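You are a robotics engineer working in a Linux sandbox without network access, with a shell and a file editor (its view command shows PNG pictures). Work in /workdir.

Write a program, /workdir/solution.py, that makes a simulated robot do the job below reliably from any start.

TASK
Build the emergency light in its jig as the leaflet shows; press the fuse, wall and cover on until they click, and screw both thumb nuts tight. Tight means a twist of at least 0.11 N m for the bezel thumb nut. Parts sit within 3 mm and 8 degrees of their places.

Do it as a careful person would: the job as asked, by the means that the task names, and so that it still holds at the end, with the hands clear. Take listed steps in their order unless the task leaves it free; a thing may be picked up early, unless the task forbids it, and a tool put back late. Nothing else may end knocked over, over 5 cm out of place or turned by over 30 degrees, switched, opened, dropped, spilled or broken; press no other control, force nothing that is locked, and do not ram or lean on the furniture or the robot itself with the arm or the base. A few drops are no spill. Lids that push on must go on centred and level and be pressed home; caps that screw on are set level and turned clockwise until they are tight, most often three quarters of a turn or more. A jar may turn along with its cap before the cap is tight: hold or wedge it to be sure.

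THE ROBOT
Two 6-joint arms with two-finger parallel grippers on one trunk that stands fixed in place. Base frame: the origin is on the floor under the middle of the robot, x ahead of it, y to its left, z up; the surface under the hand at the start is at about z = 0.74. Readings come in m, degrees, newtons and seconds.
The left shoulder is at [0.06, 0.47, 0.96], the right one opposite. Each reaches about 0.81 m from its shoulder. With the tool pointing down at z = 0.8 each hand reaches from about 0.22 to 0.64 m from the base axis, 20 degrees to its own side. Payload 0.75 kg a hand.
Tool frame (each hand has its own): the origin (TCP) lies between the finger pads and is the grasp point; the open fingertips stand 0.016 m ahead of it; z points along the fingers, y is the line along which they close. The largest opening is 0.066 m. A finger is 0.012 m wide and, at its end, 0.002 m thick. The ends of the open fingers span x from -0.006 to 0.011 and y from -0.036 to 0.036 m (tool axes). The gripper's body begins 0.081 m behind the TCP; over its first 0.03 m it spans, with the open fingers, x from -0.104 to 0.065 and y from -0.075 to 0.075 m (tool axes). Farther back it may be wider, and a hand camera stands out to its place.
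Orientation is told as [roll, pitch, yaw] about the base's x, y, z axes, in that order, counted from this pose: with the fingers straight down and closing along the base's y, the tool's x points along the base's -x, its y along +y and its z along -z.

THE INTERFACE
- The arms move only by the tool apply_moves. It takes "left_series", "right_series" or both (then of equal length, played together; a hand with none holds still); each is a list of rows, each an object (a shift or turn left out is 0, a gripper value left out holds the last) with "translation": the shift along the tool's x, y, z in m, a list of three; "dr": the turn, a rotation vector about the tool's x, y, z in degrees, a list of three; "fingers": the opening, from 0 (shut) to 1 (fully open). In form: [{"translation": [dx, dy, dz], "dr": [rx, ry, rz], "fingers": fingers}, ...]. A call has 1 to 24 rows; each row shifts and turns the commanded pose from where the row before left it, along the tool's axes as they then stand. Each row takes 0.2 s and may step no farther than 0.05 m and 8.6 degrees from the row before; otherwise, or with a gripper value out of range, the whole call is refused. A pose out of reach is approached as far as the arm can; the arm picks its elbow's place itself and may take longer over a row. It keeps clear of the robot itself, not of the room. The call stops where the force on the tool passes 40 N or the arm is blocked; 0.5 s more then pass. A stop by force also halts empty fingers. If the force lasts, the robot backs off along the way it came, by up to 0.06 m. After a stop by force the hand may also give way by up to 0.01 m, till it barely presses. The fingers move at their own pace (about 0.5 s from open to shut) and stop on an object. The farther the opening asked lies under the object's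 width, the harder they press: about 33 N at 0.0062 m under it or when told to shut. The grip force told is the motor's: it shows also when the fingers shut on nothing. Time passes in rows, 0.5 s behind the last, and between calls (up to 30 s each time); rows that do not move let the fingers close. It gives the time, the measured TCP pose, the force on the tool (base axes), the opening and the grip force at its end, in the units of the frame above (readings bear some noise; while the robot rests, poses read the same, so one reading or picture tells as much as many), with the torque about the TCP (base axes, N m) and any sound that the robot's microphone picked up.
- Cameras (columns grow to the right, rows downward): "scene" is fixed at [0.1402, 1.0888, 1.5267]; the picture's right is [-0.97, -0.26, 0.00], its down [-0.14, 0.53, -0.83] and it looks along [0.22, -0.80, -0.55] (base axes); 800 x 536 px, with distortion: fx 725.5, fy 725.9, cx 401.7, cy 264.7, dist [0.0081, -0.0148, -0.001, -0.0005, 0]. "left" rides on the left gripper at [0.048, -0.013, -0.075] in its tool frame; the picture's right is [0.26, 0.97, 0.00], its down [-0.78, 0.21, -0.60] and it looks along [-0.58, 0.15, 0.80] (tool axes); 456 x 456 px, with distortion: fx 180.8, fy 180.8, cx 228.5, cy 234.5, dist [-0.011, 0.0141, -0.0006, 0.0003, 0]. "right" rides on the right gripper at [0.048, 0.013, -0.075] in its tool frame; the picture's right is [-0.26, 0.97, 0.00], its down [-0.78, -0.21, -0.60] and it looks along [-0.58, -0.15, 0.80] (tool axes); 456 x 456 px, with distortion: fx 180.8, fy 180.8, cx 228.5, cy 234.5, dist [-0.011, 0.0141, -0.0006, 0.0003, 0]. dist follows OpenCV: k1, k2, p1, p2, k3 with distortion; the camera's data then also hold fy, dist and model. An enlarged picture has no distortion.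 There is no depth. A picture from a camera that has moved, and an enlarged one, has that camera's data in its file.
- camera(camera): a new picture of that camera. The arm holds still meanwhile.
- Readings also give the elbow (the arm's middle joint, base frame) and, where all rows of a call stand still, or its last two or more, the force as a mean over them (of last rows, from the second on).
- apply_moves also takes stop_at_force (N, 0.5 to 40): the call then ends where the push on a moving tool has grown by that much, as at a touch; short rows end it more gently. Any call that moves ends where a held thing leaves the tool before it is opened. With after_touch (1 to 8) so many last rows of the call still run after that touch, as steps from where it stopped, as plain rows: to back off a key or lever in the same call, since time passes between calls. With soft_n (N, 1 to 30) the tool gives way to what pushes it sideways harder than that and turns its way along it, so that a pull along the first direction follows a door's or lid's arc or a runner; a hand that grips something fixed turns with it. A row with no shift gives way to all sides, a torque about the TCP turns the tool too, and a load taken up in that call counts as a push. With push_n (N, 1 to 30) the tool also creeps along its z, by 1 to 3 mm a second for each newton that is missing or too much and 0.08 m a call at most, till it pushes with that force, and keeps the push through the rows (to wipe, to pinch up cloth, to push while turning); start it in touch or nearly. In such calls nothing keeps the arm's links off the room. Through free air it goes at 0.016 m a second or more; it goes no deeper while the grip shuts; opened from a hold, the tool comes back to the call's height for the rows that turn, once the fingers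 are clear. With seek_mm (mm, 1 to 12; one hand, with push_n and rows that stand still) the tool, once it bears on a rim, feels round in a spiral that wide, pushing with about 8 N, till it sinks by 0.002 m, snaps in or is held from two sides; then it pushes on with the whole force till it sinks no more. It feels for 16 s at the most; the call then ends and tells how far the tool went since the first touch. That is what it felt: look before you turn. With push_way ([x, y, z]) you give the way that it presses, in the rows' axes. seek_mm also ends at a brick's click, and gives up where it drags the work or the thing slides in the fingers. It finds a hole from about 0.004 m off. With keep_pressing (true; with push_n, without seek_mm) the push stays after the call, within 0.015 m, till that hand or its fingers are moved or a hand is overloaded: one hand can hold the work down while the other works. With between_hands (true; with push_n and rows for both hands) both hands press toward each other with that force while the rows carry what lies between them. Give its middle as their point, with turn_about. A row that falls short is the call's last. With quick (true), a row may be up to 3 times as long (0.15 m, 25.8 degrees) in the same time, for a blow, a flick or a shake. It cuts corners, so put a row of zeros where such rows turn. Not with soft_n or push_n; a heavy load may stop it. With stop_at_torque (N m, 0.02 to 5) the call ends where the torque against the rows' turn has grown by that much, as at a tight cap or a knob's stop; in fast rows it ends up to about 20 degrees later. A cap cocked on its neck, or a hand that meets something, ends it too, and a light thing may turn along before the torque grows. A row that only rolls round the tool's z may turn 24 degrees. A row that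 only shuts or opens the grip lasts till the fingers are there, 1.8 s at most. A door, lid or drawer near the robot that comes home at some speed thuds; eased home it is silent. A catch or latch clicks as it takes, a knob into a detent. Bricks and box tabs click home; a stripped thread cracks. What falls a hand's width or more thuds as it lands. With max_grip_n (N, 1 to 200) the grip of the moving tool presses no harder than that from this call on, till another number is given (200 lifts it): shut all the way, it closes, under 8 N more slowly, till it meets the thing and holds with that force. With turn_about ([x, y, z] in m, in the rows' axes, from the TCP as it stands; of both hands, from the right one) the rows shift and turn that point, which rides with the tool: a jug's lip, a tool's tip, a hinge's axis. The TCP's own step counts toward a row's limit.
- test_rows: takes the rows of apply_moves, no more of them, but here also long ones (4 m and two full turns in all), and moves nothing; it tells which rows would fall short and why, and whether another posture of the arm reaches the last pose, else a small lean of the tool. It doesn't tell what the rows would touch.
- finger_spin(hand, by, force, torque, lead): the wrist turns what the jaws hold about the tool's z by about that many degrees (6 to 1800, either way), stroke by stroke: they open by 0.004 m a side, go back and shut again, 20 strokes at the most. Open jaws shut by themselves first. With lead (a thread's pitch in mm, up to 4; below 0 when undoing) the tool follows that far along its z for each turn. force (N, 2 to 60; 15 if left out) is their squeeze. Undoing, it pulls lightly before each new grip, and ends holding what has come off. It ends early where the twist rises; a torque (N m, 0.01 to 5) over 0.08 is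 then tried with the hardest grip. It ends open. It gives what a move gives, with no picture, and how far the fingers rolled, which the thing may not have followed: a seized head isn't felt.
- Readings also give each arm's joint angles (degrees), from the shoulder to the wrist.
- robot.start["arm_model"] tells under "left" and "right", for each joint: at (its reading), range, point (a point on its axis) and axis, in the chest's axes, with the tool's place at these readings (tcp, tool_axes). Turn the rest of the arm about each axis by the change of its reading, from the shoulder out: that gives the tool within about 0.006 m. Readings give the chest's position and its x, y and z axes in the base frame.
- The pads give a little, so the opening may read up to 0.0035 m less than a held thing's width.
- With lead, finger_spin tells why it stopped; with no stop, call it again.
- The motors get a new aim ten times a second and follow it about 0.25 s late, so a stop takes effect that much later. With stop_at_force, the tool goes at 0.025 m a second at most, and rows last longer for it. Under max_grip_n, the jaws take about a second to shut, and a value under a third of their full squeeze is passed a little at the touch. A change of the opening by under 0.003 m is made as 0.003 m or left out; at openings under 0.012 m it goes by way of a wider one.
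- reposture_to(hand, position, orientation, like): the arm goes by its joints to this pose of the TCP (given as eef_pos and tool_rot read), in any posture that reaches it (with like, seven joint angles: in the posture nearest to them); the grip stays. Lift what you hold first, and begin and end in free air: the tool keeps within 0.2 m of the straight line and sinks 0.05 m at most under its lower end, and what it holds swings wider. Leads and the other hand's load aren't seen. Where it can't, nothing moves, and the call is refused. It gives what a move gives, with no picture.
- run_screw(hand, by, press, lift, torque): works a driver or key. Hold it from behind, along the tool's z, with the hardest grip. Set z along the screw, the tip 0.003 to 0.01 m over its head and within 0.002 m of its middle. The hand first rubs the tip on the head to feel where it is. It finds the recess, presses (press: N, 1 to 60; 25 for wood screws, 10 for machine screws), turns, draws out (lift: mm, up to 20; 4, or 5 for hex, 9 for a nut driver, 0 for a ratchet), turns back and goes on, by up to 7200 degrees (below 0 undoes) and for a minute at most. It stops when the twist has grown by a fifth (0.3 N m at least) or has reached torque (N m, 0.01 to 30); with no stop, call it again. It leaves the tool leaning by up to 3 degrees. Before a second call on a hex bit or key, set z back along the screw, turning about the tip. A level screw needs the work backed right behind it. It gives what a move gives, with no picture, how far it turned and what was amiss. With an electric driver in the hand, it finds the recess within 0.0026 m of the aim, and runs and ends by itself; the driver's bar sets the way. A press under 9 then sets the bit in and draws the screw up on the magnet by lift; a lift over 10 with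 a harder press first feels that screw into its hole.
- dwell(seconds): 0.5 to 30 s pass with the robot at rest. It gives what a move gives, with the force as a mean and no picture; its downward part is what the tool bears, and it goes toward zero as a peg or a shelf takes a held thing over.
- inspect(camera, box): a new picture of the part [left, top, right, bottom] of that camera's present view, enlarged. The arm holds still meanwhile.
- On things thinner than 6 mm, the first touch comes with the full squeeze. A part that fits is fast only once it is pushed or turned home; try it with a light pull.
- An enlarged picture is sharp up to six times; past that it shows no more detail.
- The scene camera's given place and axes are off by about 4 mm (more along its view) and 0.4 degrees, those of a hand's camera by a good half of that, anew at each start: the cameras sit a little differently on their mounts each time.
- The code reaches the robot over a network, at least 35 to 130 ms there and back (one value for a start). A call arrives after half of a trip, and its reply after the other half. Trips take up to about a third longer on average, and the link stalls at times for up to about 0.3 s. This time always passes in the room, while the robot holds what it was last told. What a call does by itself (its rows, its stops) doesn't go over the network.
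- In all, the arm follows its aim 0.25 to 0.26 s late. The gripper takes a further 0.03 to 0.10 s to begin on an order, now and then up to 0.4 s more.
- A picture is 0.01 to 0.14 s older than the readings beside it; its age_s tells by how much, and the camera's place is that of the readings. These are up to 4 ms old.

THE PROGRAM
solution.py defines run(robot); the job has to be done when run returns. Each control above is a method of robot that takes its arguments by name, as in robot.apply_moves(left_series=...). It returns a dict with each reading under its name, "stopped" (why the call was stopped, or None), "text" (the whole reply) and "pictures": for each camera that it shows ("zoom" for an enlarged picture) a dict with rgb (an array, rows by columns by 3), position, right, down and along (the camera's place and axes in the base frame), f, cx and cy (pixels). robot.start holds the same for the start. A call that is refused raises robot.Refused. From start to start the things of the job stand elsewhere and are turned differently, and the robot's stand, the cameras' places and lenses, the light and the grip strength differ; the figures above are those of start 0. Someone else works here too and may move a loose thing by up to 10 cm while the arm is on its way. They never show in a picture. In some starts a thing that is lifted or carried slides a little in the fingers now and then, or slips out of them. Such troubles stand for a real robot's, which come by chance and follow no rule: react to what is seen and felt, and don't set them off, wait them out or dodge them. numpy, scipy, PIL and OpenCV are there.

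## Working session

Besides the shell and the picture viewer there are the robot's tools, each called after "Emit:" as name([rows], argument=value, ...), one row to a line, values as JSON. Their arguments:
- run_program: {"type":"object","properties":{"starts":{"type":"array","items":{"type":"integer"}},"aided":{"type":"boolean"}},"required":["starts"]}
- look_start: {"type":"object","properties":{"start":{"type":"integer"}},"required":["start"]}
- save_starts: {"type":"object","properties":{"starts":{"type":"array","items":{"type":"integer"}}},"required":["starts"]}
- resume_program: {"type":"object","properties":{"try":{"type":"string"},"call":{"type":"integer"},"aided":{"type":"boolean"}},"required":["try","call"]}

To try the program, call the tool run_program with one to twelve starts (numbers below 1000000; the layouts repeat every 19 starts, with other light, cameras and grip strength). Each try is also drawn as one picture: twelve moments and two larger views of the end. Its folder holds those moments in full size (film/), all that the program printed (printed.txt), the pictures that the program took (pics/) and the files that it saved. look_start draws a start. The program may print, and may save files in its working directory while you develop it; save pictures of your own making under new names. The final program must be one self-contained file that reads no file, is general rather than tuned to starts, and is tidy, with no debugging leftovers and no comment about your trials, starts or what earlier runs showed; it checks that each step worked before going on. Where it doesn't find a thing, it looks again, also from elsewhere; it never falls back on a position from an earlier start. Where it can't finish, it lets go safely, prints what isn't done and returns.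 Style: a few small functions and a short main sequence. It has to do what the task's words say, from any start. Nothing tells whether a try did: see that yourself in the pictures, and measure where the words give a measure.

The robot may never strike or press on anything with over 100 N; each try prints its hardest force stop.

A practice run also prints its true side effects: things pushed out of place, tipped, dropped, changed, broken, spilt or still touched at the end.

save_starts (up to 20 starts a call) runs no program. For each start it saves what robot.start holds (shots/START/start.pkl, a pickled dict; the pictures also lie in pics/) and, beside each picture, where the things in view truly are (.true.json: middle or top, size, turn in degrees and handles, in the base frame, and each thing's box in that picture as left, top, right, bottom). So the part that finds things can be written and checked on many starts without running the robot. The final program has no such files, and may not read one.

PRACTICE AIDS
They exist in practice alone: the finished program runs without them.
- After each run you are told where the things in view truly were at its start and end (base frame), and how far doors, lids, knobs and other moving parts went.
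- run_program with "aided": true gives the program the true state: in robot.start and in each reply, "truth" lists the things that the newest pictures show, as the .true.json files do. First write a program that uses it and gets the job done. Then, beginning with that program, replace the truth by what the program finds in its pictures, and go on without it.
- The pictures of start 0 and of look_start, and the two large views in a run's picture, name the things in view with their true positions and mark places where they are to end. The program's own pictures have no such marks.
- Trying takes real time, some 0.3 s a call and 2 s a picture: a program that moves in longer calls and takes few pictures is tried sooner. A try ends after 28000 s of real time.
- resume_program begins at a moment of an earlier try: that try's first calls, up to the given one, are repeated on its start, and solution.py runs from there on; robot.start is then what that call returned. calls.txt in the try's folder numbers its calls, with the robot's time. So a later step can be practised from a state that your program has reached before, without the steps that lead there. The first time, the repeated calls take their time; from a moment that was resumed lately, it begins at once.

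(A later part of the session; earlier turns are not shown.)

```bash
cd /workdir && ls -la . src dev runs | head -120 && wc -l src/*.py && cat src/a_geom.py src/c_parts.py
```

```text
.:
total 104
drwxr-xr-x  8 agent agent  4096 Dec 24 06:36 .
drwxr-xr-x 22 root  root   4096 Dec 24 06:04 ..
drwxr-xr-x  2 agent agent  4096 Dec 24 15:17 dev
drwxr-xr-x  2 agent agent  4096 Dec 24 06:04 pics
drwxr-xr-x 24 agent agent  4096 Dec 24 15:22 runs
drwxr-xr-x 21 agent agent  4096 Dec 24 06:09 shots
-rw-r--r--  1 agent agent 67136 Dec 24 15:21 solution.py
drwxr-xr-x  2 agent agent  4096 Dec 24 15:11 src
drwxr-xr-x  3 agent agent  4096 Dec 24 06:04 start0

dev:
total 131400
drwxr-xr-x 2 agent agent      4096 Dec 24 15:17 .
drwxr-xr-x 8 agent agent      4096 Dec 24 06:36 ..
-rw-r--r-- 1 agent agent       443 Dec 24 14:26 an1.py
-rw-r--r-- 1 agent agent    127200 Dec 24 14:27 an2.pkl
-rw-r--r-- 1 agent agent      1362 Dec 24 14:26 an2.py
-rw-r--r-- 1 agent agent      2694 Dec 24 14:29 an3.py
-rw-r--r-- 1 agent agent       937 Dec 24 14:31 an4.py
-rw-r--r-- 1 agent agent      1960 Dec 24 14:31 an5.py
-rw-r--r-- 1 agent agent       927 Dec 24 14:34 an6.py
-rw-r--r-- 1 agent agent      1580 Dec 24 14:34 an7.py
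-rw-r--r-- 1 agent agent       703 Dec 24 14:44 an8.py
-rw-r--r-- 1 agent agent       579 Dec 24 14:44 an9.py
-rw-r--r-- 1 agent agent      1386 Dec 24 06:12 base0.py
-rw-r--r-- 1 agent agent       979 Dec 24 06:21 base1.py
-rw-r--r-- 1 agent agent      3351 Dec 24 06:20 bundle.py
-rw-r--r-- 1 agent agent      3624 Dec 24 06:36 exp1.py
-rw-r--r-- 1 agent agent      3947 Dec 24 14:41 exp2.py
-rw-r--r-- 1 agent agent       241 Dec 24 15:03 exp3.py
-rw-r--r-- 1 agent agent       221 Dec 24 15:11 exp4.py
-rw-r--r-- 1 agent agent      1433 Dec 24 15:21 exp5.py
-rw-r--r-- 1 agent agent      3532 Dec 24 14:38 fing.py
-rw-r--r-- 1 agent agent 134202674 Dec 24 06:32 handobs.pkl
-rw-r--r-- 1 agent agent      1540 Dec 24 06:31 handobs.py
-rw-r--r-- 1 agent agent      4735 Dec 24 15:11 harness.py
-rw-r--r-- 1 agent agent      2114 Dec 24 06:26 jigs.py
-rw-r--r-- 1 agent agent     49024 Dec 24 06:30 layouts.pkl
-rw-r--r-- 1 agent agent      1043 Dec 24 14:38 leaf.py
-rw-r--r-- 1 agent agent      3829 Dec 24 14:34 lib.py
-rw-r--r-- 1 agent agent       883 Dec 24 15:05 lib2.py
-rwxr-xr-x 1 agent agent       181 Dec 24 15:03 mk.sh
-rw-r--r-- 1 agent agent       529 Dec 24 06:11 mont.py
-rw-r--r-- 1 agent agent      4948 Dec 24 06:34 params.pkl
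-rw-r--r-- 1 agent agent      1014 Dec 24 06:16 partviews.py
-rw-r--r-- 1 agent agent      8252 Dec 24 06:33 pm.py
-rw-r--r-- 1 agent agent      1210 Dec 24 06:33 refine.py
-rw-r--r-- 1 agent agent       496 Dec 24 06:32 t1.py
-rw-r--r-- 1 agent agent      2000 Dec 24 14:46 t2.py
-rw-r--r-- 1 agent agent      1832 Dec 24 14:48 t3.py
-rw-r--r-- 1 agent agent      2293 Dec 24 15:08 t5.py

runs:
total 96
drwxr-xr-x 24 agent agent 4096 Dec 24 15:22 .
drwxr-xr-x  8 agent agent 4096 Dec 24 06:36 ..
drwxr-xr-x  4 agent agent 4096 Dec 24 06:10 002_start11
drwxr-xr-x  4 agent agent 4096 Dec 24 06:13 003_start11
drwxr-xr-x  4 agent agent 4096 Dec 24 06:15 004_start10
drwxr-xr-x  4 agent agent 4096 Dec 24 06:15 004_start13
drwxr-xr-x  4 agent agent 4096 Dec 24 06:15 004_start15
drwxr-xr-x  4 agent agent 4096 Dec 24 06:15 004_start17
drwxr-xr-x  4 agent agent 4096 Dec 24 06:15 004_start2
drwxr-xr-x  4 agent agent 4096 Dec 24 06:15 004_start7
drwxr-xr-x  4 agent agent 4096 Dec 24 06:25 005_start2
drwxr-xr-x  4 agent agent 4096 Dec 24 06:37 006_start1
drwxr-xr-x  4 agent agent 4096 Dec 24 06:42 006_start4
drwxr-xr-x  4 agent agent 4096 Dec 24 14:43 007_start0
drwxr-xr-x  4 agent agent 4096 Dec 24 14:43 007_start10
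drwxr-xr-x  4 agent agent 4096 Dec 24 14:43 007_start15
drwxr-xr-x  4 agent agent 4096 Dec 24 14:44 007_start16
drwxr-xr-x  4 agent agent 4096 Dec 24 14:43 007_start7
drwxr-xr-x  4 agent agent 4096 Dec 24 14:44 007_start8
drwxr-xr-x  5 agent agent 4096 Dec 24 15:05 008_start0
drwxr-xr-x  5 agent agent 4096 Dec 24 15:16 009_start0
drwxr-xr-x  4 agent agent 4096 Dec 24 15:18 010_start0
drwxr-xr-x  4 agent agent 4096 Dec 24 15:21 011_start0
drwxr-xr-x  4 agent agent 4096 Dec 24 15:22 012_start0

src:
total 84
drwxr-xr-x 2 agent agent  4096 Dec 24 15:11 .
drwxr-xr-x 8 agent agent  4096 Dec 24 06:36 ..
-rw-r--r-- 1 agent agent  4149 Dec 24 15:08 a_geom.py
-rw-r--r-- 1 agent agent 12976 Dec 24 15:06 b_vision.py
-rw-r--r-- 1 agent agent  8071 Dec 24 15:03 c_parts.py
-rw-r--r-- 1 agent agent  6459 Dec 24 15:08 d_chain.py
-rw-r--r-- 1 agent agent  7712 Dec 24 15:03 e_arm.py
-rw-r--r-- 1 agent agent 11658 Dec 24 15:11 f_bench.py
-rw-r--r-- 1 agent agent  4742 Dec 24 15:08 g_plan.py
-rw-r--r-- 1 agent agent  5201 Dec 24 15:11 h_work.py
  127 src/a_geom.py
  245 src/b_vision.py
  162 src/c_parts.py
  130 src/d_chain.py
  143 src/e_arm.py
  243 src/f_bench.py
   86 src/g_plan.py
  120 src/h_work.py
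 1256 total
from collections import namedtuple
from functools import lru_cache
from itertools import islice

import cv2
import numpy as np
from scipy.spatial.transform import Rotation


# ---------------------------------------------------------------- poses (4 x 4, mm and degrees)

def pose(x=0., y=0., z=0., yaw=0., rot=None):
    T = np.eye(4)
    T[:3, :3] = Rotation.from_euler('z', yaw, degrees=True).as_matrix() if rot is None else rot
    T[:3, 3] = x, y, z
    return T


def twist(v):
    """The pose of a shift v[:3] and a rotation vector v[3:]."""
    return pose(*v[:3], rot=Rotation.from_rotvec(v[3:], degrees=True).as_matrix())


def untwist(T):
    return np.r_[T[:3, 3], Rotation.from_matrix(T[:3, :3]).as_rotvec(degrees=True)]


def moved(T, points):
    return np.asarray(points, float) @ T[:3, :3].T + T[:3, 3]


def raised(T, height):
    return pose(z=height) @ T


def gap_between(A, B):
    """The shift of B from A and its turn, both in the base's axes."""
    return np.r_[B[:3, 3] - A[:3, 3], untwist(B @ inv(A))[3:]]


def carried(cov, X):
    """The covariance of a twist of the frame X, told for the frame that X is given in."""
    R = X[:3, :3]
    A = np.block([[R, np.radians(np.cross(X[:3, 3], R.T).T)], [0 * R, R]])
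    return A @ cov @ A.T


def yaw_of(T):
    return np.degrees(np.arctan2(T[1, 0], T[0, 0]))


def wrap(angle):
    return (angle + 180) % 360 - 180


def unit(v):
    return v / (np.linalg.norm(v, axis=-1, keepdims=True) + 1e-12)


inv, norm = np.linalg.inv, np.linalg.norm


# ---------------------------------------------------------------- shapes

def rect(w, d, r=0., r_right=None):
    """A counter-clockwise outline with rounded corners."""
    if not r and not r_right:
        return np.array([[w, d], [-w, d], [-w, -d], [w, -d]]) / 2
    r_right = r if r_right is None else r_right
    points = []
    for k, (sx, sy, q) in enumerate([(1, 1, r_right), (-1, 1, r), (-1, -1, r), (1, -1, r_right)]):
        a = np.radians(90 * k + np.linspace(0, 90, 10 if q else 1))
        points.append(np.c_[sx * (w / 2 - q) + q * np.cos(a), sy * (d / 2 - q) + q * np.sin(a)])
    return np.vstack(points)


def disc(d, n=36):
    a = np.arange(n) * 2 * np.pi / n
    return np.c_[np.cos(a), np.sin(a)] * d / 2


class Shape:
    """Triangles that hide things, and edges with the normals of the faces on both sides."""

    def __init__(self, tris, edges, normals):
        self.tris, self.edges, self.normals = tris, edges, normals

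    def __add__(self, other):
        return Shape(*(np.concatenate(p) for p in zip(vars(self).values(), vars(other).values())))

    def at(self, T):
        return Shape(moved(T, self.tris), moved(T, self.edges), self.normals @ T[:3, :3].T)

    def hiding_only(self):
        return Shape(self.tris, self.edges[:0], self.normals[:0])

    def corners(self):
        return np.unique(np.r_[self.tris.reshape(-1, 3), self.edges[:, 0]].round(1), axis=0)


NOTHING = Shape(np.zeros((0, 3, 3)), np.zeros((0, 2, 3)), np.zeros((0, 2, 3)))


def loft(rings, x=0., y=0.):
    """The surface through (outline, height) rings; an outline of None closes it."""
    full = next(o for o, _ in rings if o is not None)
    V = np.array([np.c_[(0 * full + full.mean(0) if o is None else o) + (x, y), z + np.zeros(len(full))]
                  for o, z in rings])
    W = np.roll(V, -1, 1)
    N = unit(np.cross(W[1:] - V[:-1], V[1:] - W[:-1]))
    padded = np.pad(N, ((1, 1), (0, 0), (0, 0)))
    tris = np.r_[np.stack([V[:-1], W[:-1], W[1:]], 2), np.stack([V[:-1], W[1:], V[1:]], 2)]
    edges = np.r_[np.stack([V, W], 2), np.stack([W[:-1], W[1:]], 2)]
    normals = np.r_[np.stack([padded[:-1], padded[1:]], 2), np.stack([N, np.roll(N, -1, 1)], 2)]
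    return Shape(tris.reshape(-1, 3, 3), edges.reshape(-1, 2, 3), normals.reshape(-1, 2, 3))


def block(outline, z0, z1, x=0., y=0.):
    return loft([(None, z0), (outline, z0), (outline, z1), (None, z1)], x, y)


def tube(outer, inner, z0, z1, x=0., y=0.):
    return loft([(outer, z0), (outer, z1), (inner, z1), (inner, z0)], x, y)


def lathe(profile, x=0., y=0.):
    return loft([(disc(d) if d else None, z) for d, z in profile], x, y)


# ---------------------------------------------------------------- the parts (origin in the middle of the foot)

FACING_FRONT = twist([0, 0, 0, 90, 0, 0])


def body(grown=0.):
    return rect(138 + 2 * grown, 77 + 2 * grown, 30 + grown, 19.8 + grown)


def pocket(w, d, z0, z1, x=0., y=0., wall=2., lead=1.):
    """A socket with a lead-in; round where d is None."""
    ring = (lambda g: disc(w + 2 * g)) if d is None else (lambda g: rect(w + 2 * g, d + 2 * g))
    return loft([(ring(wall), z0), (ring(wall), z1), (ring(lead), z1), (ring(0), z1 - lead), (ring(0), z0)], x, y)


def nest(w, d, h):
    return tube(disc(w + 2.4), disc(w), 0, h) if d is None else tube(rect(w + 2.4, d + 2.4), rect(w, d), 0, h)


def both_ends(make, x):
    return make(-x) + make(x)


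def jig_shape():
    rim = loft([(body(5.8), 12), (body(5.8), 17.3), (body(1.8), 17.3), (body(0.4), 15.9), (body(0.4), 12)])
    return block(rect(174, 110.6, 7.5), 1.7, 12) + rim + block(rect(70, 8.7), 12, 12.1, 0, -50.7)


def chassis_shape():
    lip = loft([(body(-3.9), 6), (body(-3.9), 9.3), (body(-5.1), 10.5), (body(-5.4), 10.5), (body(-5.4), 6)])
    tower = tube(rect(40.4, 36, 17.99, 0), rect(34, 29.6, 14.79, 0), 6, 30, -28.15)
    return (block(body(), 0, 6) + lip + tower
            + pocket(14.7, 8.7, 6, 16.1, -22.9, 25.5) + pocket(14.7, 8.7, 6, 16.1, -22.9, -25.5)
            + pocket(28.6, 28.6, 6, 15.1, 11.05, 14.05) + pocket(34.7, 6.6, 6, 14, 12.05, -18.95)
            + pocket(16.65, None, 6, 15.1, 48.1, 14.05) + pocket(13.6, 11.6, 6, 15, 50.1, -14.95))


def wall_shape():
    def path(g):
        o, w, d = body(g), 69 + g, 38.5 + g
        notch = np.array([-14.01, -14, 14, 14.01])
        return np.vstack([o[:30], np.c_[28 + notch, [-d] * 4], o[30:], np.c_[[w] * 4, notch]])
    top = np.full(48, 55.5)
    top[[31, 32, 45, 46]] = 21.7
    return loft([(path(0), 0), (path(0), top), (path(-3.4), top), (path(-3.4), 0)])


def cover_shape():
    post = [(11.5, 6), (11.5, 66.6), (4.8, 66.6), (4.8, 82), (2.8, 83), (0, 83)]
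    rim = loft([(rect(90, 50.2), 6), (rect(90, 50.2), 19.6), (rect(86.6, 46.6), 19.6), (rect(84.7, 44.7), 18.6),
                (rect(84.7, 44.7), 15.8), (None, 15.8)])
    return block(body(-3.9), 0, 4) + block(body(), 4, 6) + rim + both_ends(lambda x: lathe(post, x), 56)


def contact_shape():
    hook = block(rect(8, 2), 14, 26, 0, -14).hiding_only()
    return block(rect(13.7, 7.8), 0, 38) + block(rect(8, 9), 25.6, 26, 0, -8.5) + hook


def relay_shape():
    pins = [(-8, 0, 0.8, 6.3), (0, 0, 0.8, 6.3), (8.5, 0, 6.3, 0.8), (0, 8.4, 6.3, 0.8), (0, -8.4, 6.3, 0.8)]
    return sum((block(rect(w, d), 25, 37, x, y).hiding_only() for x, y, w, d in pins), block(rect(27.9, 27.2), 0, 24.8))


def board_shape():
    can = [(5.6, 0.3), (5.6, 6.2), (0, 6.2)]
    return (block(rect(34, 5.9), 0, 8) + block(rect(34, 1.6), 8, 26, 0, 0.5) + block(rect(10.5, 5.5), 12.2, 22.3, -8.4, -3)
            + (lathe(can, 4, 20.9) + lathe(can, 11.5, 20.9)).at(FACING_FRONT))


def panel_shape(z, face, back):
    insert = lathe([(face, 3.7), (face, 5.9), (0, 5.9)], 0, z) + lathe([(0, -12.1), (back, -12.1), (back, -3.7)], 0, z)
    return (block(rect(27.4, 3.1), 0, 34) + block(rect(33.9, 1.6), 0, 29, 0, 2.9) + block(rect(33.9, 1.6), 0, 29, 0, -2.9)
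            + insert.at(FACING_FRONT))


def sink_shape():
    return block(rect(84, 44), 0, 16) + both_ends(lambda x: pocket(24.7, None, 16, 20, x, wall=1.05), 20.5)


def lens_shape():
    """Clear: it hides nothing, and its bosses show through."""
    solid = block(rect(84, 43.7), 5, 13.4) + both_ends(lambda x: lathe([(32, 0), (0, 0)], x), 20.5)
    return Shape(solid.tris[:0], solid.edges, solid.normals)


def bezel_shape():
    def ear(x):
        return block(rect(19, 19.8), 8.2, 11.8, np.sign(x) * 55.5) + lathe([(6.2, 11.81), (0, 11.81)], x)
    return loft([(rect(91.8, 51.8), 0), (rect(91.8, 51.8), 12), (rect(76, 36), 12), (rect(76, 36), 8)]) + both_ends(ear, 56)


def leaflet_shape():
    return loft([(None, 0)] + [(rect(420, 1), z) for z in range(0, 298, 9)]).at(pose(z=8) @ twist([0, 0, 0, -32, 0, 0]))


# A hold is (x, y, z of the fingertips, turn of the closing line from the part's y, width between the fingers).
Kind = namedtuple('Kind', 'shape period holds')
ROUND = 15
KINDS = {
    'jig': Kind(jig_shape(), 360, []),
    'leaflet': Kind(leaflet_shape(), 360, []),
    'chassis': Kind(chassis_shape(), 360, [(-17, 0, 18.5, 0, 36), (-28.15, 0, 17.5, 90, 40.4)]),
    'contact': Kind(contact_shape(), 360, [(0, 0, 27, 90, 13.7), (0, 0, 28.5, 0, 7.8)]),
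    'board': Kind(board_shape(), 360, [(-7, -2.2, 14, 0, 7.1)]),
    'relay': Kind(relay_shape(), 360, [(0, 0, 12, 0, 27.2), (0, 0, 12, 90, 27.9)]),
    'fuse': Kind(block(rect(12.8, 10.7), 0, 22.3) + block(rect(12.8, 10.7), 22.3, 23.8), 180,
                 [(0, 0, 13, 0, 10.7), (0, 0, 13, 90, 12.8)]),
    'capacitor': Kind(lathe([(0, 0), (16, 0), (16, 25.2), (14.4, 26), (12.1, 26), (12.1, 26.05), (0, 26.05)]), ROUND,
                      [(0, 0, 13, 0, 16)]),
    'wall': Kind(wall_shape(), 360, [(0, -36.8, 38, 0, 3.4), (0, 36.8, 38, 0, 3.4)]),
    'switch': Kind(panel_shape(17.4, 22.7, 18.1), 360, [(0, 0, 29.5, 0, 3.1)]),
    'socket': Kind(panel_shape(15.2, 14.1, 9.3), 360, [(0, 0, 24.5, 0, 7.4)]),
    'cover': Kind(cover_shape(), 360, [(x, 0, 8, 0, 50.2) for x in (0, -18, 18)]),
    'sink': Kind(sink_shape(), 180, [(x, 0, 6, 0, 44) for x in (0, -12, 12)]),
    'led': Kind(lathe([(0, 0), (24, 0), (24, 14), (23, 14.5), (15.7, 14.5), (15.7, 16), (0, 16)]), ROUND,
                [(0, 0, 6, 0, 24)]),
    'cup': Kind(lathe([(35.2, 0), (37.1, 13.7), (39.1, 24), (35.5, 24), (30.6, 14), (29.7, 0)]), ROUND,
                [(0, 0, 10, 0, 38)]),
    'lens': Kind(lens_shape(), 180, [(x, 0, 5, 0, 43.7) for x in (0, -12, 12)]),
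    'bezel': Kind(bezel_shape(), 180, [(x, 0, 2.5, 0, 51.8) for x in (0, -12, 12)]),
    'nut': Kind(lathe([(0, 0), (8.9, 0), (8.9, 8.1), (17.8, 8.1), (17.8, 18.9), (15.6, 20), (5.6, 20), (5.6, 8)]), ROUND,
                [(0, 0, 8, 0, 17.8)]),
}

# The tray of small parts: the place of each, and the nest that keeps it upright.
KIT = {
    'black contact': (-84.4, -66, nest(16.4, 10.4, 8)), 'relay': (-27, -66, NOTHING),
    'capacitor': (30.3, -66, nest(18.4, None, 5)), 'fuse': (82.4, -66, nest(15.4, 13.4, 5)),
    'red contact': (-84.4, 0.3, nest(16.4, 10.4, 8)), 'board': (-26.6, -0.3, nest(36.4, 7.2, 7)),
    'right nut': (34.3, 0, NOTHING), 'left nut': (84.4, 0, NOTHING),
    'switch': (-63.5, 72, nest(36.4, 9.6, 5)), 'socket': (8, 72, nest(36.4, 9.6, 5)),
}
KINDS['nests'] = Kind(sum((shape.at(pose(x, y)) for x, y, shape in KIT.values()), NOTHING), 360, [])

# The leaflet's steps: the part, what it goes on, its seat there, the depth that it slides in, and the height
# from which it has to come straight down.
Step = namedtuple('Step', 'part base seat entry drop')
STEPS = [
    Step('chassis', 'jig', pose(0, 0, 12), 5.3, 5),
    Step('black contact', 'chassis', pose(-22.9, -25.5, 6, 180), 10.1, 24),
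    Step('red contact', 'chassis', pose(-22.9, 25.5, 6), 10.1, 24),
    Step('board', 'chassis', pose(12.05, -18.95, 6), 8, 24),
    Step('relay', 'chassis', pose(11.05, 14.05, 6), 9.1, 24),
    Step('fuse', 'chassis', pose(50.1, -14.95, 6), 9, 10),
    Step('capacitor', 'chassis', pose(48.1, 14.05, 6), 9.1, 10),
    Step('wall', 'chassis', pose(0, 0, 6), 4.5, 38),
    Step('socket', 'wall', pose(67.3, 0, 21.7, 90), 33.8, 34),
    Step('switch', 'wall', pose(28, -36.8, 21.7), 33.8, 34),
    Step('cover', 'wall', pose(0, 0, 51.5), 4, 5),
    Step('sink', 'cover', pose(0, 0, 15.8), 3.8, 10),
    Step('left led', 'sink', pose(-20.5, 0, 16), 4, 10),
    Step('right led', 'sink', pose(20.5, 0, 16), 4, 16),
    Step('left cup', 'sink', pose(-20.5, 0, 16), 14.5, 16),
    Step('right cup', 'sink', pose(20.5, 0, 16), 14.5, 24),
    Step('lens', 'cover', pose(0, 0, 50.8), 5, 30),
    Step('bezel', 'cover', pose(0, 0, 58.4), 16.4, 17),
    Step('left nut', 'cover', pose(-56, 0, 70.2), 12.8, 13),
    Step('right nut', 'cover', pose(56, 0, 70.2), 12.8, 13),
]
```

```bash
cd /workdir && cat src/b_vision.py src/d_chain.py
```

```text
# ---------------------------------------------------------------- fitting shapes to pictures

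class View:
    """An enlarged picture, the pose of its camera, and the fingers that stand in its way (camera axes)."""

    def __init__(self, picture, camera, fingers=NOTHING):
        self.rgb, self.camera, self.fingers = picture['rgb'], camera, fingers
        self.f, self.centre = picture['f'], np.array([picture['cx'], picture['cy']])
        self.size = np.array(self.rgb.shape[1::-1])
        self.tone = cv2.GaussianBlur(np.log(self.rgb.astype(np.float32) + 25), (0, 0), max(0.8, self.f / 800))

    def pixels(self, P):
        return P[..., :2] / np.maximum(P[..., 2:], 1) * self.f + self.centre


def grain(tone, mask=None):
    """For each pixel, a vector of up to unit length at twice the angle of the edge there."""
    gx, gy = cv2.Sobel(tone, -1, 1, 0), cv2.Sobel(tone, -1, 0, 1)
    power = (gx * gx + gy * gy).sum(2)
    power += 8 * np.median(power if mask is None else power[mask]) + 1e-6
    return np.dstack([(gx * gx - gy * gy).sum(2) / power, (2 * gx * gy).sum(2) / power])


def doubled(normal):
    return np.stack([normal[..., 0] ** 2 - normal[..., 1] ** 2, 2 * normal[..., 0] * normal[..., 1]], -1).astype(np.float32)


def hidden(P, tris):
    """Which points (camera axes) lie behind the triangles."""
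    a, b, c = tris.transpose(1, 0, 2)
    volume = np.einsum('ij,ij->i', a, np.cross(b, c))
    front = volume < -1e-6
    dual = np.stack([np.cross(b, c), np.cross(c, a), np.cross(a, b)])[:, front] / volume[front, None]
    u, v, w = dual.astype(np.float32) @ P.T.astype(np.float32)
    return ((u >= 0) & (v >= 0) & (w >= 0) & (u + v + w > 1 + 0.5 / norm(P, axis=1))).any(0)


def edge_points(view, shape, T, others=NOTHING, most=700):
    """Points on the edges that the camera sees of the shape at T (camera axes), with their directions."""
    seen = shape.at(T)
    facing = np.einsum('ijk,ik->ij', seen.normals, seen.edges.mean(1)) < 0
    sharp = np.einsum('ij,ij->i', seen.normals[:, 0], seen.normals[:, 1]) < 0.9
    keep = (facing[:, 0] != facing[:, 1]) | (sharp & facing.any(1))
    keep = np.flatnonzero(keep & (seen.edges[..., 2].min(1) > 5))
    length = norm(np.diff(view.pixels(seen.edges[keep]), axis=1)[:, 0], axis=1)
    ends = np.cumsum(length)
    marks = np.arange(2, length.sum(), max(4, length.sum() / 6000))
    k = np.searchsorted(ends, marks)
    edges = shape.edges[keep[k]]
    way = edges[:, 1] - edges[:, 0]
    P = edges[:, 1] - way * ((ends[k] - marks) / length[k])[:, None]
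    uv = view.pixels(moved(T, P))
    k = np.flatnonzero(((uv > 4) & (uv < view.size - 5)).all(1))
    k = k[::1 + len(k) // (3 * most)]
    k = k[~hidden(moved(T, P[k]), np.r_[seen.tris, others.tris, view.fingers.tris])]
    return P[k], unit(way[k])


def project_edges(view, T, P, way):
    uv = view.pixels(moved(T, P))
    along = unit(view.pixels(moved(T, P + 0.1 * way)) - uv)
    return uv, np.c_[-along[:, 1], along[:, 0]]


def edge_candidates(view, uv, normal, reach):
    """Offsets along each normal at which the picture has an edge, and how clear that edge is (0 to 1)."""
    steps = np.arange(-reach - 2, reach + 3.)
    across = uv[:, None] + normal[:, None] * steps[:, None]
    along = np.c_[normal[:, 1], -normal[:, 0]][:, None]
    profile = sum(cv2.remap(view.tone, (across + s * along).astype(np.float32), None, cv2.INTER_LINEAR,
                            borderMode=cv2.BORDER_REPLICATE) for s in (-3, -1.5, 0, 1.5, 3)) / 5
    slope = norm(profile[:, 2:] - profile[:, :-2], axis=2)
    before, here, after = slope[:, :-2], slope[:, 1:-1], slope[:, 2:]
    peak = (here > before) & (here >= after)
    offset = steps[2:-2] + peak * 0.5 * (before - after) / np.minimum(before - 2 * here + after, -1e-9)
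    floor = np.maximum(3 * np.percentile(slope, 25), 0.15 * slope.max(1, keepdims=True))
    return offset, peak * here ** 3 / (here ** 3 + floor ** 3 + 1e-12)


def edge_jacobian(view, T, P, normal):
    """How far each edge point moves along its normal with a twist of the shape about its origin."""
    Q = moved(T, P)
    g = np.c_[normal, -(normal * Q[:, :2]).sum(1) / Q[:, 2]] * view.f / Q[:, 2:] @ T[:3, :3]
    return np.c_[g, np.radians(np.cross(P, g))]


def spread(shift, turn):
    """The covariance of a twist, from the deviations along and about the three axes."""
    return np.diag(np.r_[np.broadcast_to(shift, 3), np.broadcast_to(turn, 3)] ** 2.)


def likely_twists(view, T, P, way, cov, blur, count):
    """The twists, drawn from cov, that bring the most edge points onto edges of the picture."""
    field = cv2.GaussianBlur(grain(view.tone), (0, 0), blur)
    P, way = P[::1 + len(P) // 120], way[::1 + len(P) // 120]
    wanted, rng = doubled(project_edges(view, T, P, way)[1]), np.random.default_rng(0)
    root = np.linalg.cholesky(cov)

    def score(x):
        Q = P @ Rotation.from_rotvec(x[:, 3:], degrees=True).as_matrix().transpose(0, 2, 1) + x[:, None, :3]
        found = cv2.remap(field, view.pixels(moved(T, Q)).astype(np.float32), None, cv2.INTER_LINEAR)
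        return (found * wanted).sum(2).mean(1)

    draws = np.r_[np.zeros((1, 6)), rng.normal(0, 1.1, (2500, 6))]
    marks, best = score(draws @ root.T) * np.exp(-(draws ** 2).sum(1) / 100), []
    for _ in range(count):
        top = draws[marks.argmax()]
        marks[norm((draws - top) @ root.T @ edge_jacobian(view, T, P, project_edges(view, T, P, way)[1]).T, axis=1)
              < 2 * blur * np.sqrt(len(P))] = -1
        for step in (0.4, 0.2):
            near = np.r_[[top], top + rng.normal(0, step, (200, 6))]
            top = near[score(near @ root.T).argmax()]
        best.append(root @ top)
    return best


def settle_edges(view, T, P, way, cov, x, widths):
    """Draws the edge points onto the picture's edges. Gives the twist, its weight and the share of edges met."""
    prior = inv(cov)
    for width in widths:
        here = T @ twist(x)
        uv, normal = project_edges(view, here, P, way)
        offset, clear = edge_candidates(view, uv, normal, int(3 * width + 2))
        J, step = edge_jacobian(view, here, P, normal), np.zeros(6)
        for _ in range(5):
            miss = offset - (J @ step)[:, None]
            met = clear * np.exp(-(miss / width) ** 2 / 2)
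            w = met / (met.sum(1, keepdims=True) + 0.2) / (width ** 2 * max(5, len(P) / 60))
            weight = (J.T * w.sum(1)) @ J
            step += np.linalg.solve(weight + prior, J.T @ (w * miss).sum(1) - prior @ (x + step))
        x = untwist(twist(x) @ twist(step))
    return x, weight, met.max(1).mean()


Fit = namedtuple('Fit', 'pose weight match points')


def fit(view, shape, T, cov, others=NOTHING, tries=3):
    """The pose of a shape that is thought to be at T, give or take cov."""
    to_camera = inv(view.camera)
    seen, others = to_camera @ T, others.at(to_camera)
    P, way = edge_points(view, shape, seen, others)
    if len(P) < 25:
        return Fit(T, np.zeros((6, 6)), 0., 0)
    J = edge_jacobian(view, seen, P, project_edges(view, seen, P, way)[1])
    doubt = np.sqrt(((J @ cov) * J).sum(1).mean())
    finest = max(0.9, 0.3 * view.f / moved(seen, P)[:, 2].mean())
    blur = max(doubt / 7, finest)
    guesses = likely_twists(view, seen, P, way, cov, blur, tries) if doubt > 2 * finest else [np.zeros(6)]
    trials = [settle_edges(view, seen, P, way, cov, x, np.geomspace(1.5 * blur, finest, 4)) for x in guesses]
    x = max(trials, key=lambda t: t[2] - t[0] @ np.linalg.solve(cov, t[0]) / 300)[0]
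    P, way = edge_points(view, shape, seen @ twist(x), others)
    if len(P) < 25:
        return Fit(T, np.zeros((6, 6)), 0., 0)
    x, weight, match = settle_edges(view, seen, P, way, cov, x, [1.5 * finest, finest, finest])
    return Fit(T @ twist(x), weight, match, len(P))


# ---------------------------------------------------------------- searching the bench

TABLE = 740.
BENCH = np.array([[220., -600.], [820., 500.]])


class Survey:
    """The edges in some views, laid out as seen from above."""

    def __init__(self, views, area=BENCH):
        self.views, self.area, self.sheets = views, area, [self.flatten(view) for view in views]

    @staticmethod
    def flatten(view, cell=0.6):
        eye = view.camera[:3, 3]
        rays = np.c_[(rect(*view.size) + view.size / 2 - view.centre) / view.f, np.ones(4)] @ view.camera[:3, :3].T
        corners = eye[:2] + rays[:, :2] * (eye[2] - TABLE) / np.maximum(-rays[:, 2:], 0.7)
        low = corners.min(0)
        size = tuple(((corners.max(0) - low) / cell).astype(int))
        K = np.array([[view.f, 0, view.centre[0]], [0, view.f, view.centre[1]], [0, 0, 1]])
        warp = K @ (inv(view.camera) @ pose(*low, TABLE))[:3, [0, 1, 3]] * [cell, cell, 1]
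        free = np.zeros(view.rgb.shape[:2], np.uint8)
        free[3:-3, 3:-3] = 1
        for tri in view.fingers.tris[view.fingers.tris[..., 2].min(1) > 2]:
            cv2.fillConvexPoly(free, view.pixels(tri).astype(np.int32), 0)
        tone, free = (cv2.warpPerspective(a, warp, size, flags=cv2.WARP_INVERSE_MAP | cv2.INTER_LINEAR)
                      for a in (view.tone, cv2.erode(free, np.ones((7, 7)))))
        return np.dstack([grain(tone, free > 0), np.ones_like(free)]) * free[..., None], low, cell, eye

    def erase(self, corners):
        """Takes the edges of a thing out, so that no other is seen in them."""
        for sheet, low, fine, eye in self.sheets:
            P = corners[corners[:, 2] < eye[2] - 60]
            shadow = eye[:2] + (P[:, :2] - eye[:2]) * (eye[2] - TABLE) / (eye[2] - P[:, 2:])
            hull = cv2.convexHull(((shadow - low) / fine).astype(np.int32))
            cv2.fillConvexPoly(sheet, hull, (0, 0, 0))
            cv2.polylines(sheet, [hull], True, (0, 0, 0), int(7 / fine))

    def layer(self, z, cell):
        """The mean edge directions at height z, and how many views show each place; rows run along y."""
        total = 0
        for sheet, low, fine, eye in self.sheets:
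            gain = (eye[2] - TABLE) / (eye[2] - z)
            warp = np.c_[np.eye(2) * gain, eye[:2] + (self.area[0] - eye[:2]) * gain - low] / fine
            total = total + cv2.warpAffine(sheet, warp, tuple(np.ptp(self.area, axis=0).astype(int)),
                                           flags=cv2.WARP_INVERSE_MAP | cv2.INTER_LINEAR)
        mean = cv2.GaussianBlur(total[..., :2] / np.maximum(total[..., 2:], 1), (0, 0), 0.6 * cell)
        return np.ascontiguousarray(mean[::cell, ::cell]), total[::cell, ::cell, 2]

    def room(self):
        """For each square millimetre, how far the nearest edge or unseen place is."""
        edges, shown = self.layer(TABLE + 4, 1)
        bare = (norm(cv2.GaussianBlur(edges, (0, 0), 1.5), axis=2) < 0.2) & (shown > 0.5)
        return cv2.distanceTransform(np.pad(bare[1:-1, 1:-1], 1).astype(np.uint8), cv2.DIST_L2, 3)

    def search(self, shape, yaws, count):
        """The poses at which the shape's level edges are met best on all its sides; yaws is the range to try."""
        above = View({'rgb': np.zeros((456, 456, 3)), 'f': 380, 'cx': 228, 'cy': 228}, pose(0, 0, 400, rot=DOWN))
        P, way = edge_points(above, shape, inv(above.camera))
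        level = np.flatnonzero((abs(way[:, 2]) < 0.1) & (P[:, 2] < 100))
        radius = norm(P[level, :2], axis=1).max()
        cell = 3 if radius > 60 else 2 if radius > 30 else 1
        level = level[np.linspace(0, len(level) - 1, 70).astype(int)]
        heights = 2 + 2 * np.round(P[level, 2] / 2)
        pad = int(radius / cell) + 2
        layers = {z: np.pad(self.layer(TABLE + z, cell)[0], ((pad, pad), (pad, pad), (0, 0))) for z in set(heights)}
        rows, columns = np.array(layers[heights[0]].shape[:2]) - 2 * pad
        P, way, lengthwise = P[level], way[level], abs(way[level, 0]) > abs(way[level, 1])
        _, sides, counts = np.unique(2 * lengthwise + (np.where(lengthwise, P[:, 1], P[:, 0]) > 0), False, True, True)
        best, turn = np.full((rows, columns), -1, np.float32), np.zeros((rows, columns))
        for yaw in np.arange(*yaws, np.clip(np.degrees(1.5 * cell / radius), 1.5, 15)):
            spots = np.round(moved(pose(yaw=yaw), P)[:, :2] / cell).astype(int) + pad
            met = np.zeros((len(counts), rows, columns, 2), np.float32)
            for (i, j), z, side, wanted in zip(spots, heights, sides, -doubled(moved(pose(yaw=yaw), way))):
                met[side] += cv2.multiply(layers[z][j:j + rows, i:i + columns], (*(wanted / counts[side]).tolist(), 0, 0))
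            met = met[..., 0] + met[..., 1]
            score = 0.7 * met.min(0) + 0.3 * met.mean(0)
            turn[score > best] = yaw
            best = np.maximum(best, score)
        found = []
        for _ in range(count):
            j, i = np.unravel_index(best.argmax(), best.shape)
            found.append((best[j, i], pose(*(self.area[0] + (i * cell, j * cell)), TABLE + 2, turn[j, i])))
            cv2.circle(best, (int(i), int(j)), max(pad // 2, 12 // cell), -1, -1)
        return found


# ---------------------------------------------------------------- the arms

DOWN = np.diag([-1., 1., -1.])
WRIST, REACH = 199.7, 594.


def tool(x, y, z, yaw=0., lean=0.):
    """A tool pose; a positive lean tips the fingers away from the hand's camera."""
    return pose(x, y, z, rot=Rotation.from_euler('yz', [-lean, yaw], degrees=True).as_matrix() @ DOWN)


class Chain:
    """An arm's kinematics, from its model."""

    def __init__(self, model, chest):
        used = [k for k, axis in enumerate(model['axis']) if any(axis)]
        self.used, self.at = used, np.array(model['at'])[used]
        self.axes, self.points = unit(np.array(model['axis'])[used]), (np.array(model['point'])[used] + chest) * 1000
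        self.limits = np.array(model['range'])[used]
        axes = Rotation.from_matrix(np.transpose(model['tool_axes'])).as_matrix()
        self.tcp = pose(*(np.add(model['tcp'], chest) * 1000), rot=axes)
        self.shoulder = self.points[1]

    def forward(self, q):
        """The tool's pose, and its twist (tool axes) for a degree of each joint."""
        T, axes, points = np.eye(4), [], []
        for R, axis, point in zip(Rotation.from_rotvec(self.axes * (q - self.at)[:, None], degrees=True).as_matrix(),
                                  self.axes, self.points):
            axes.append(T[:3, :3] @ axis)
            points.append(moved(T, point))
            T = T @ pose(*(point - R @ point), rot=R)
        T = T @ self.tcp
        return T, np.c_[np.radians(np.cross(axes, T[:3, 3] - points)) @ T[:3, :3], axes @ T[:3, :3]].T

    def inverse(self, goal, q):
        for _ in range(30):
            T, J = self.forward(q)
            step = np.linalg.solve(J.T @ J + 1e-4 * np.eye(6), J.T @ untwist(inv(T) @ goal))
            q = q + step * min(1, 20 / (abs(step).max() + 1e-9))
            if abs(step).max() < 1e-3:
                break
        return q

    def bearing(self, point):
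        return np.degrees(np.arctan2(point[1] - self.shoulder[1], point[0] - self.shoulder[0]))

    def posture(self, T):
        """The joint angles for a tool pose, with the elbow up and the forearm not rolled over."""
        bearing, side = self.bearing(moved(T, [0, 0, -WRIST])), self.axes[0, 2]
        return self.inverse(T, np.array([side * bearing, 30, 80, 0, 70, side * wrap(bearing - yaw_of(T @ pose(rot=DOWN)))]))

    def stretch(self, T):
        return norm(moved(T, [0, 0, -WRIST]) - self.shoulder)

    def within_reach(self, T):
        """The pose, drawn toward the shoulder as far as it has to be."""
        wrist = moved(T, [0, 0, -WRIST]) - self.shoulder
        beyond = norm(wrist[:2]) - np.sqrt(max(REACH ** 2 - wrist[2] ** 2, 0))
        return pose(*(-max(beyond, 0) * unit(wrist[:2]))) @ T


PINCH = pose(3.3, 0, 16)


def finger_shape(gap):
    """Both fingers (tool axes); only the edges that run to the tips are fitted."""
    def finger(side):
        def ring(x0, x1, inner, outer):
            y0, y1 = sorted([side * (gap / 2 + inner), side * (gap / 2 + outer)])
            return np.array([[x1, y1], [x0, y1], [x0, y0], [x1, y0]])
        waist = ring(-19.4, 17.7, 4.9, 24)
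        end = loft([(waist, -34), (ring(-1.8, 8.4, 0.1, 0.2), np.array([16, 15.2, 15.2, 16]))])
        long = end.edges[..., 2].max(1) > 0
        root = loft([(None, -85), (ring(-20, 24, 7, 32), -85), (ring(-26, 27, 7, 30), -61), (ring(-24, 30, 6, 29), -52),
                     (ring(-22, 28, 5.5, 28), -43), (waist, -34)])
        return Shape(end.tris, end.edges[long], end.normals[long]) + root.hiding_only()
    return finger(1) + finger(-1)


@lru_cache(64)
def hand_points(gap):
    """Points on the outside of the fingers, and on the underside of the gripper's body and camera (tool axes)."""
    fingers = [(x, side * (gap / 2 + y * max(2.5, min(0.48 * up, 28))), 16 - up)
               for up in (0, 2, 4, 7, 10, 14, 18, 23, 28, 34, 41, 50, 60, 72) for side in (-1, 1) for y in (0.2, 0.6, 1)
               for x in np.linspace(-2.3 - 0.35 * up, 8.9 + 0.25 * up, 5)]
    back = [(x, y, -81) for x in np.linspace(-104, 65, 18) for y in np.linspace(-75, 75, 16)]
    back += [(x, y, -70) for x in (33, 48, 63) for y in (-28, -14, 0, 14, 28)]
    return np.array(fingers), np.array(back, float)


def calibrate(arms):
    """Sets each arm's reading errors and camera mount, and the places of the things, so that all sightings agree."""
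    things = list(dict.fromkeys(thing for arm in arms for _, thing, _ in arm.sightings))

    def unpack(x):
        places = x[12 * len(arms):].reshape(-1, 3)
        return (zip(arms, x[:12 * len(arms)].reshape(-1, 12)),
                {thing: pose(a, b, thing.level, yaw) for thing, (a, b, yaw) in zip(things, places)})

    def errors(x):
        (owns, places), out = unpack(x), []
        for arm, own in owns:
            mount = arm.told_mount @ twist(own[6:])
            out += [inv(arm.chain.forward(q + own[:6])[0] @ mount @ seen.pose) @ places[thing]
                    for q, thing, seen in arm.sightings]
            out += [inv(mount @ seen.pose) for seen in arm.finger_fits]
        out = np.array(out)
        return np.c_[out[:, :3, 3], Rotation.from_matrix(out[:, :3, :3]).as_rotvec(degrees=True)]

    x = np.r_[np.ravel([np.r_[arm.offsets, untwist(inv(arm.told_mount) @ arm.mount)] for arm in arms]),
              np.ravel([(*thing.pose[:2, 3], yaw_of(thing.pose)) for thing in things])]
    prior = np.r_[np.tile([2, 1, 1, 4, 2, 4, 2, 2, 4, 0.3, 0.3, 0.3], len(arms)) ** -2., np.zeros(3 * len(things))]
    weights = np.array([inv(inv(seen.weight + 1e-3 * np.eye(6)) + spread(0.25, 0.1))
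                        for arm in arms for seen in [s for _, _, s in arm.sightings] + arm.finger_fits])
    for sweep in range(8):
        e = errors(x)
        if sweep < 2:
            J = np.stack([(errors(x + 1e-3 * d) - e) / 1e-3 for d in np.eye(len(x))], 2)
        misfit = np.einsum('ki,kij,kj->k', e, weights, e) * (sweep > 1)
        w = weights / (1 + misfit / max(15, 2 * np.median(misfit)))[:, None, None]
        x -= np.linalg.solve(np.diag(prior) + np.einsum('kia,kij,kjb->ab', J, w, J),
                             prior * x + np.einsum('kia,kij,kj->a', J, w, e))
    owns, places = unpack(x)
    for arm, own in owns:
        arm.offsets, arm.mount = own[:6], arm.told_mount @ twist(own[6:])
    for thing in things:
        thing.pose = places[thing]
    log('calibrate', [arm.offsets for arm in arms], misfit.round().astype(int))  #DEV
```

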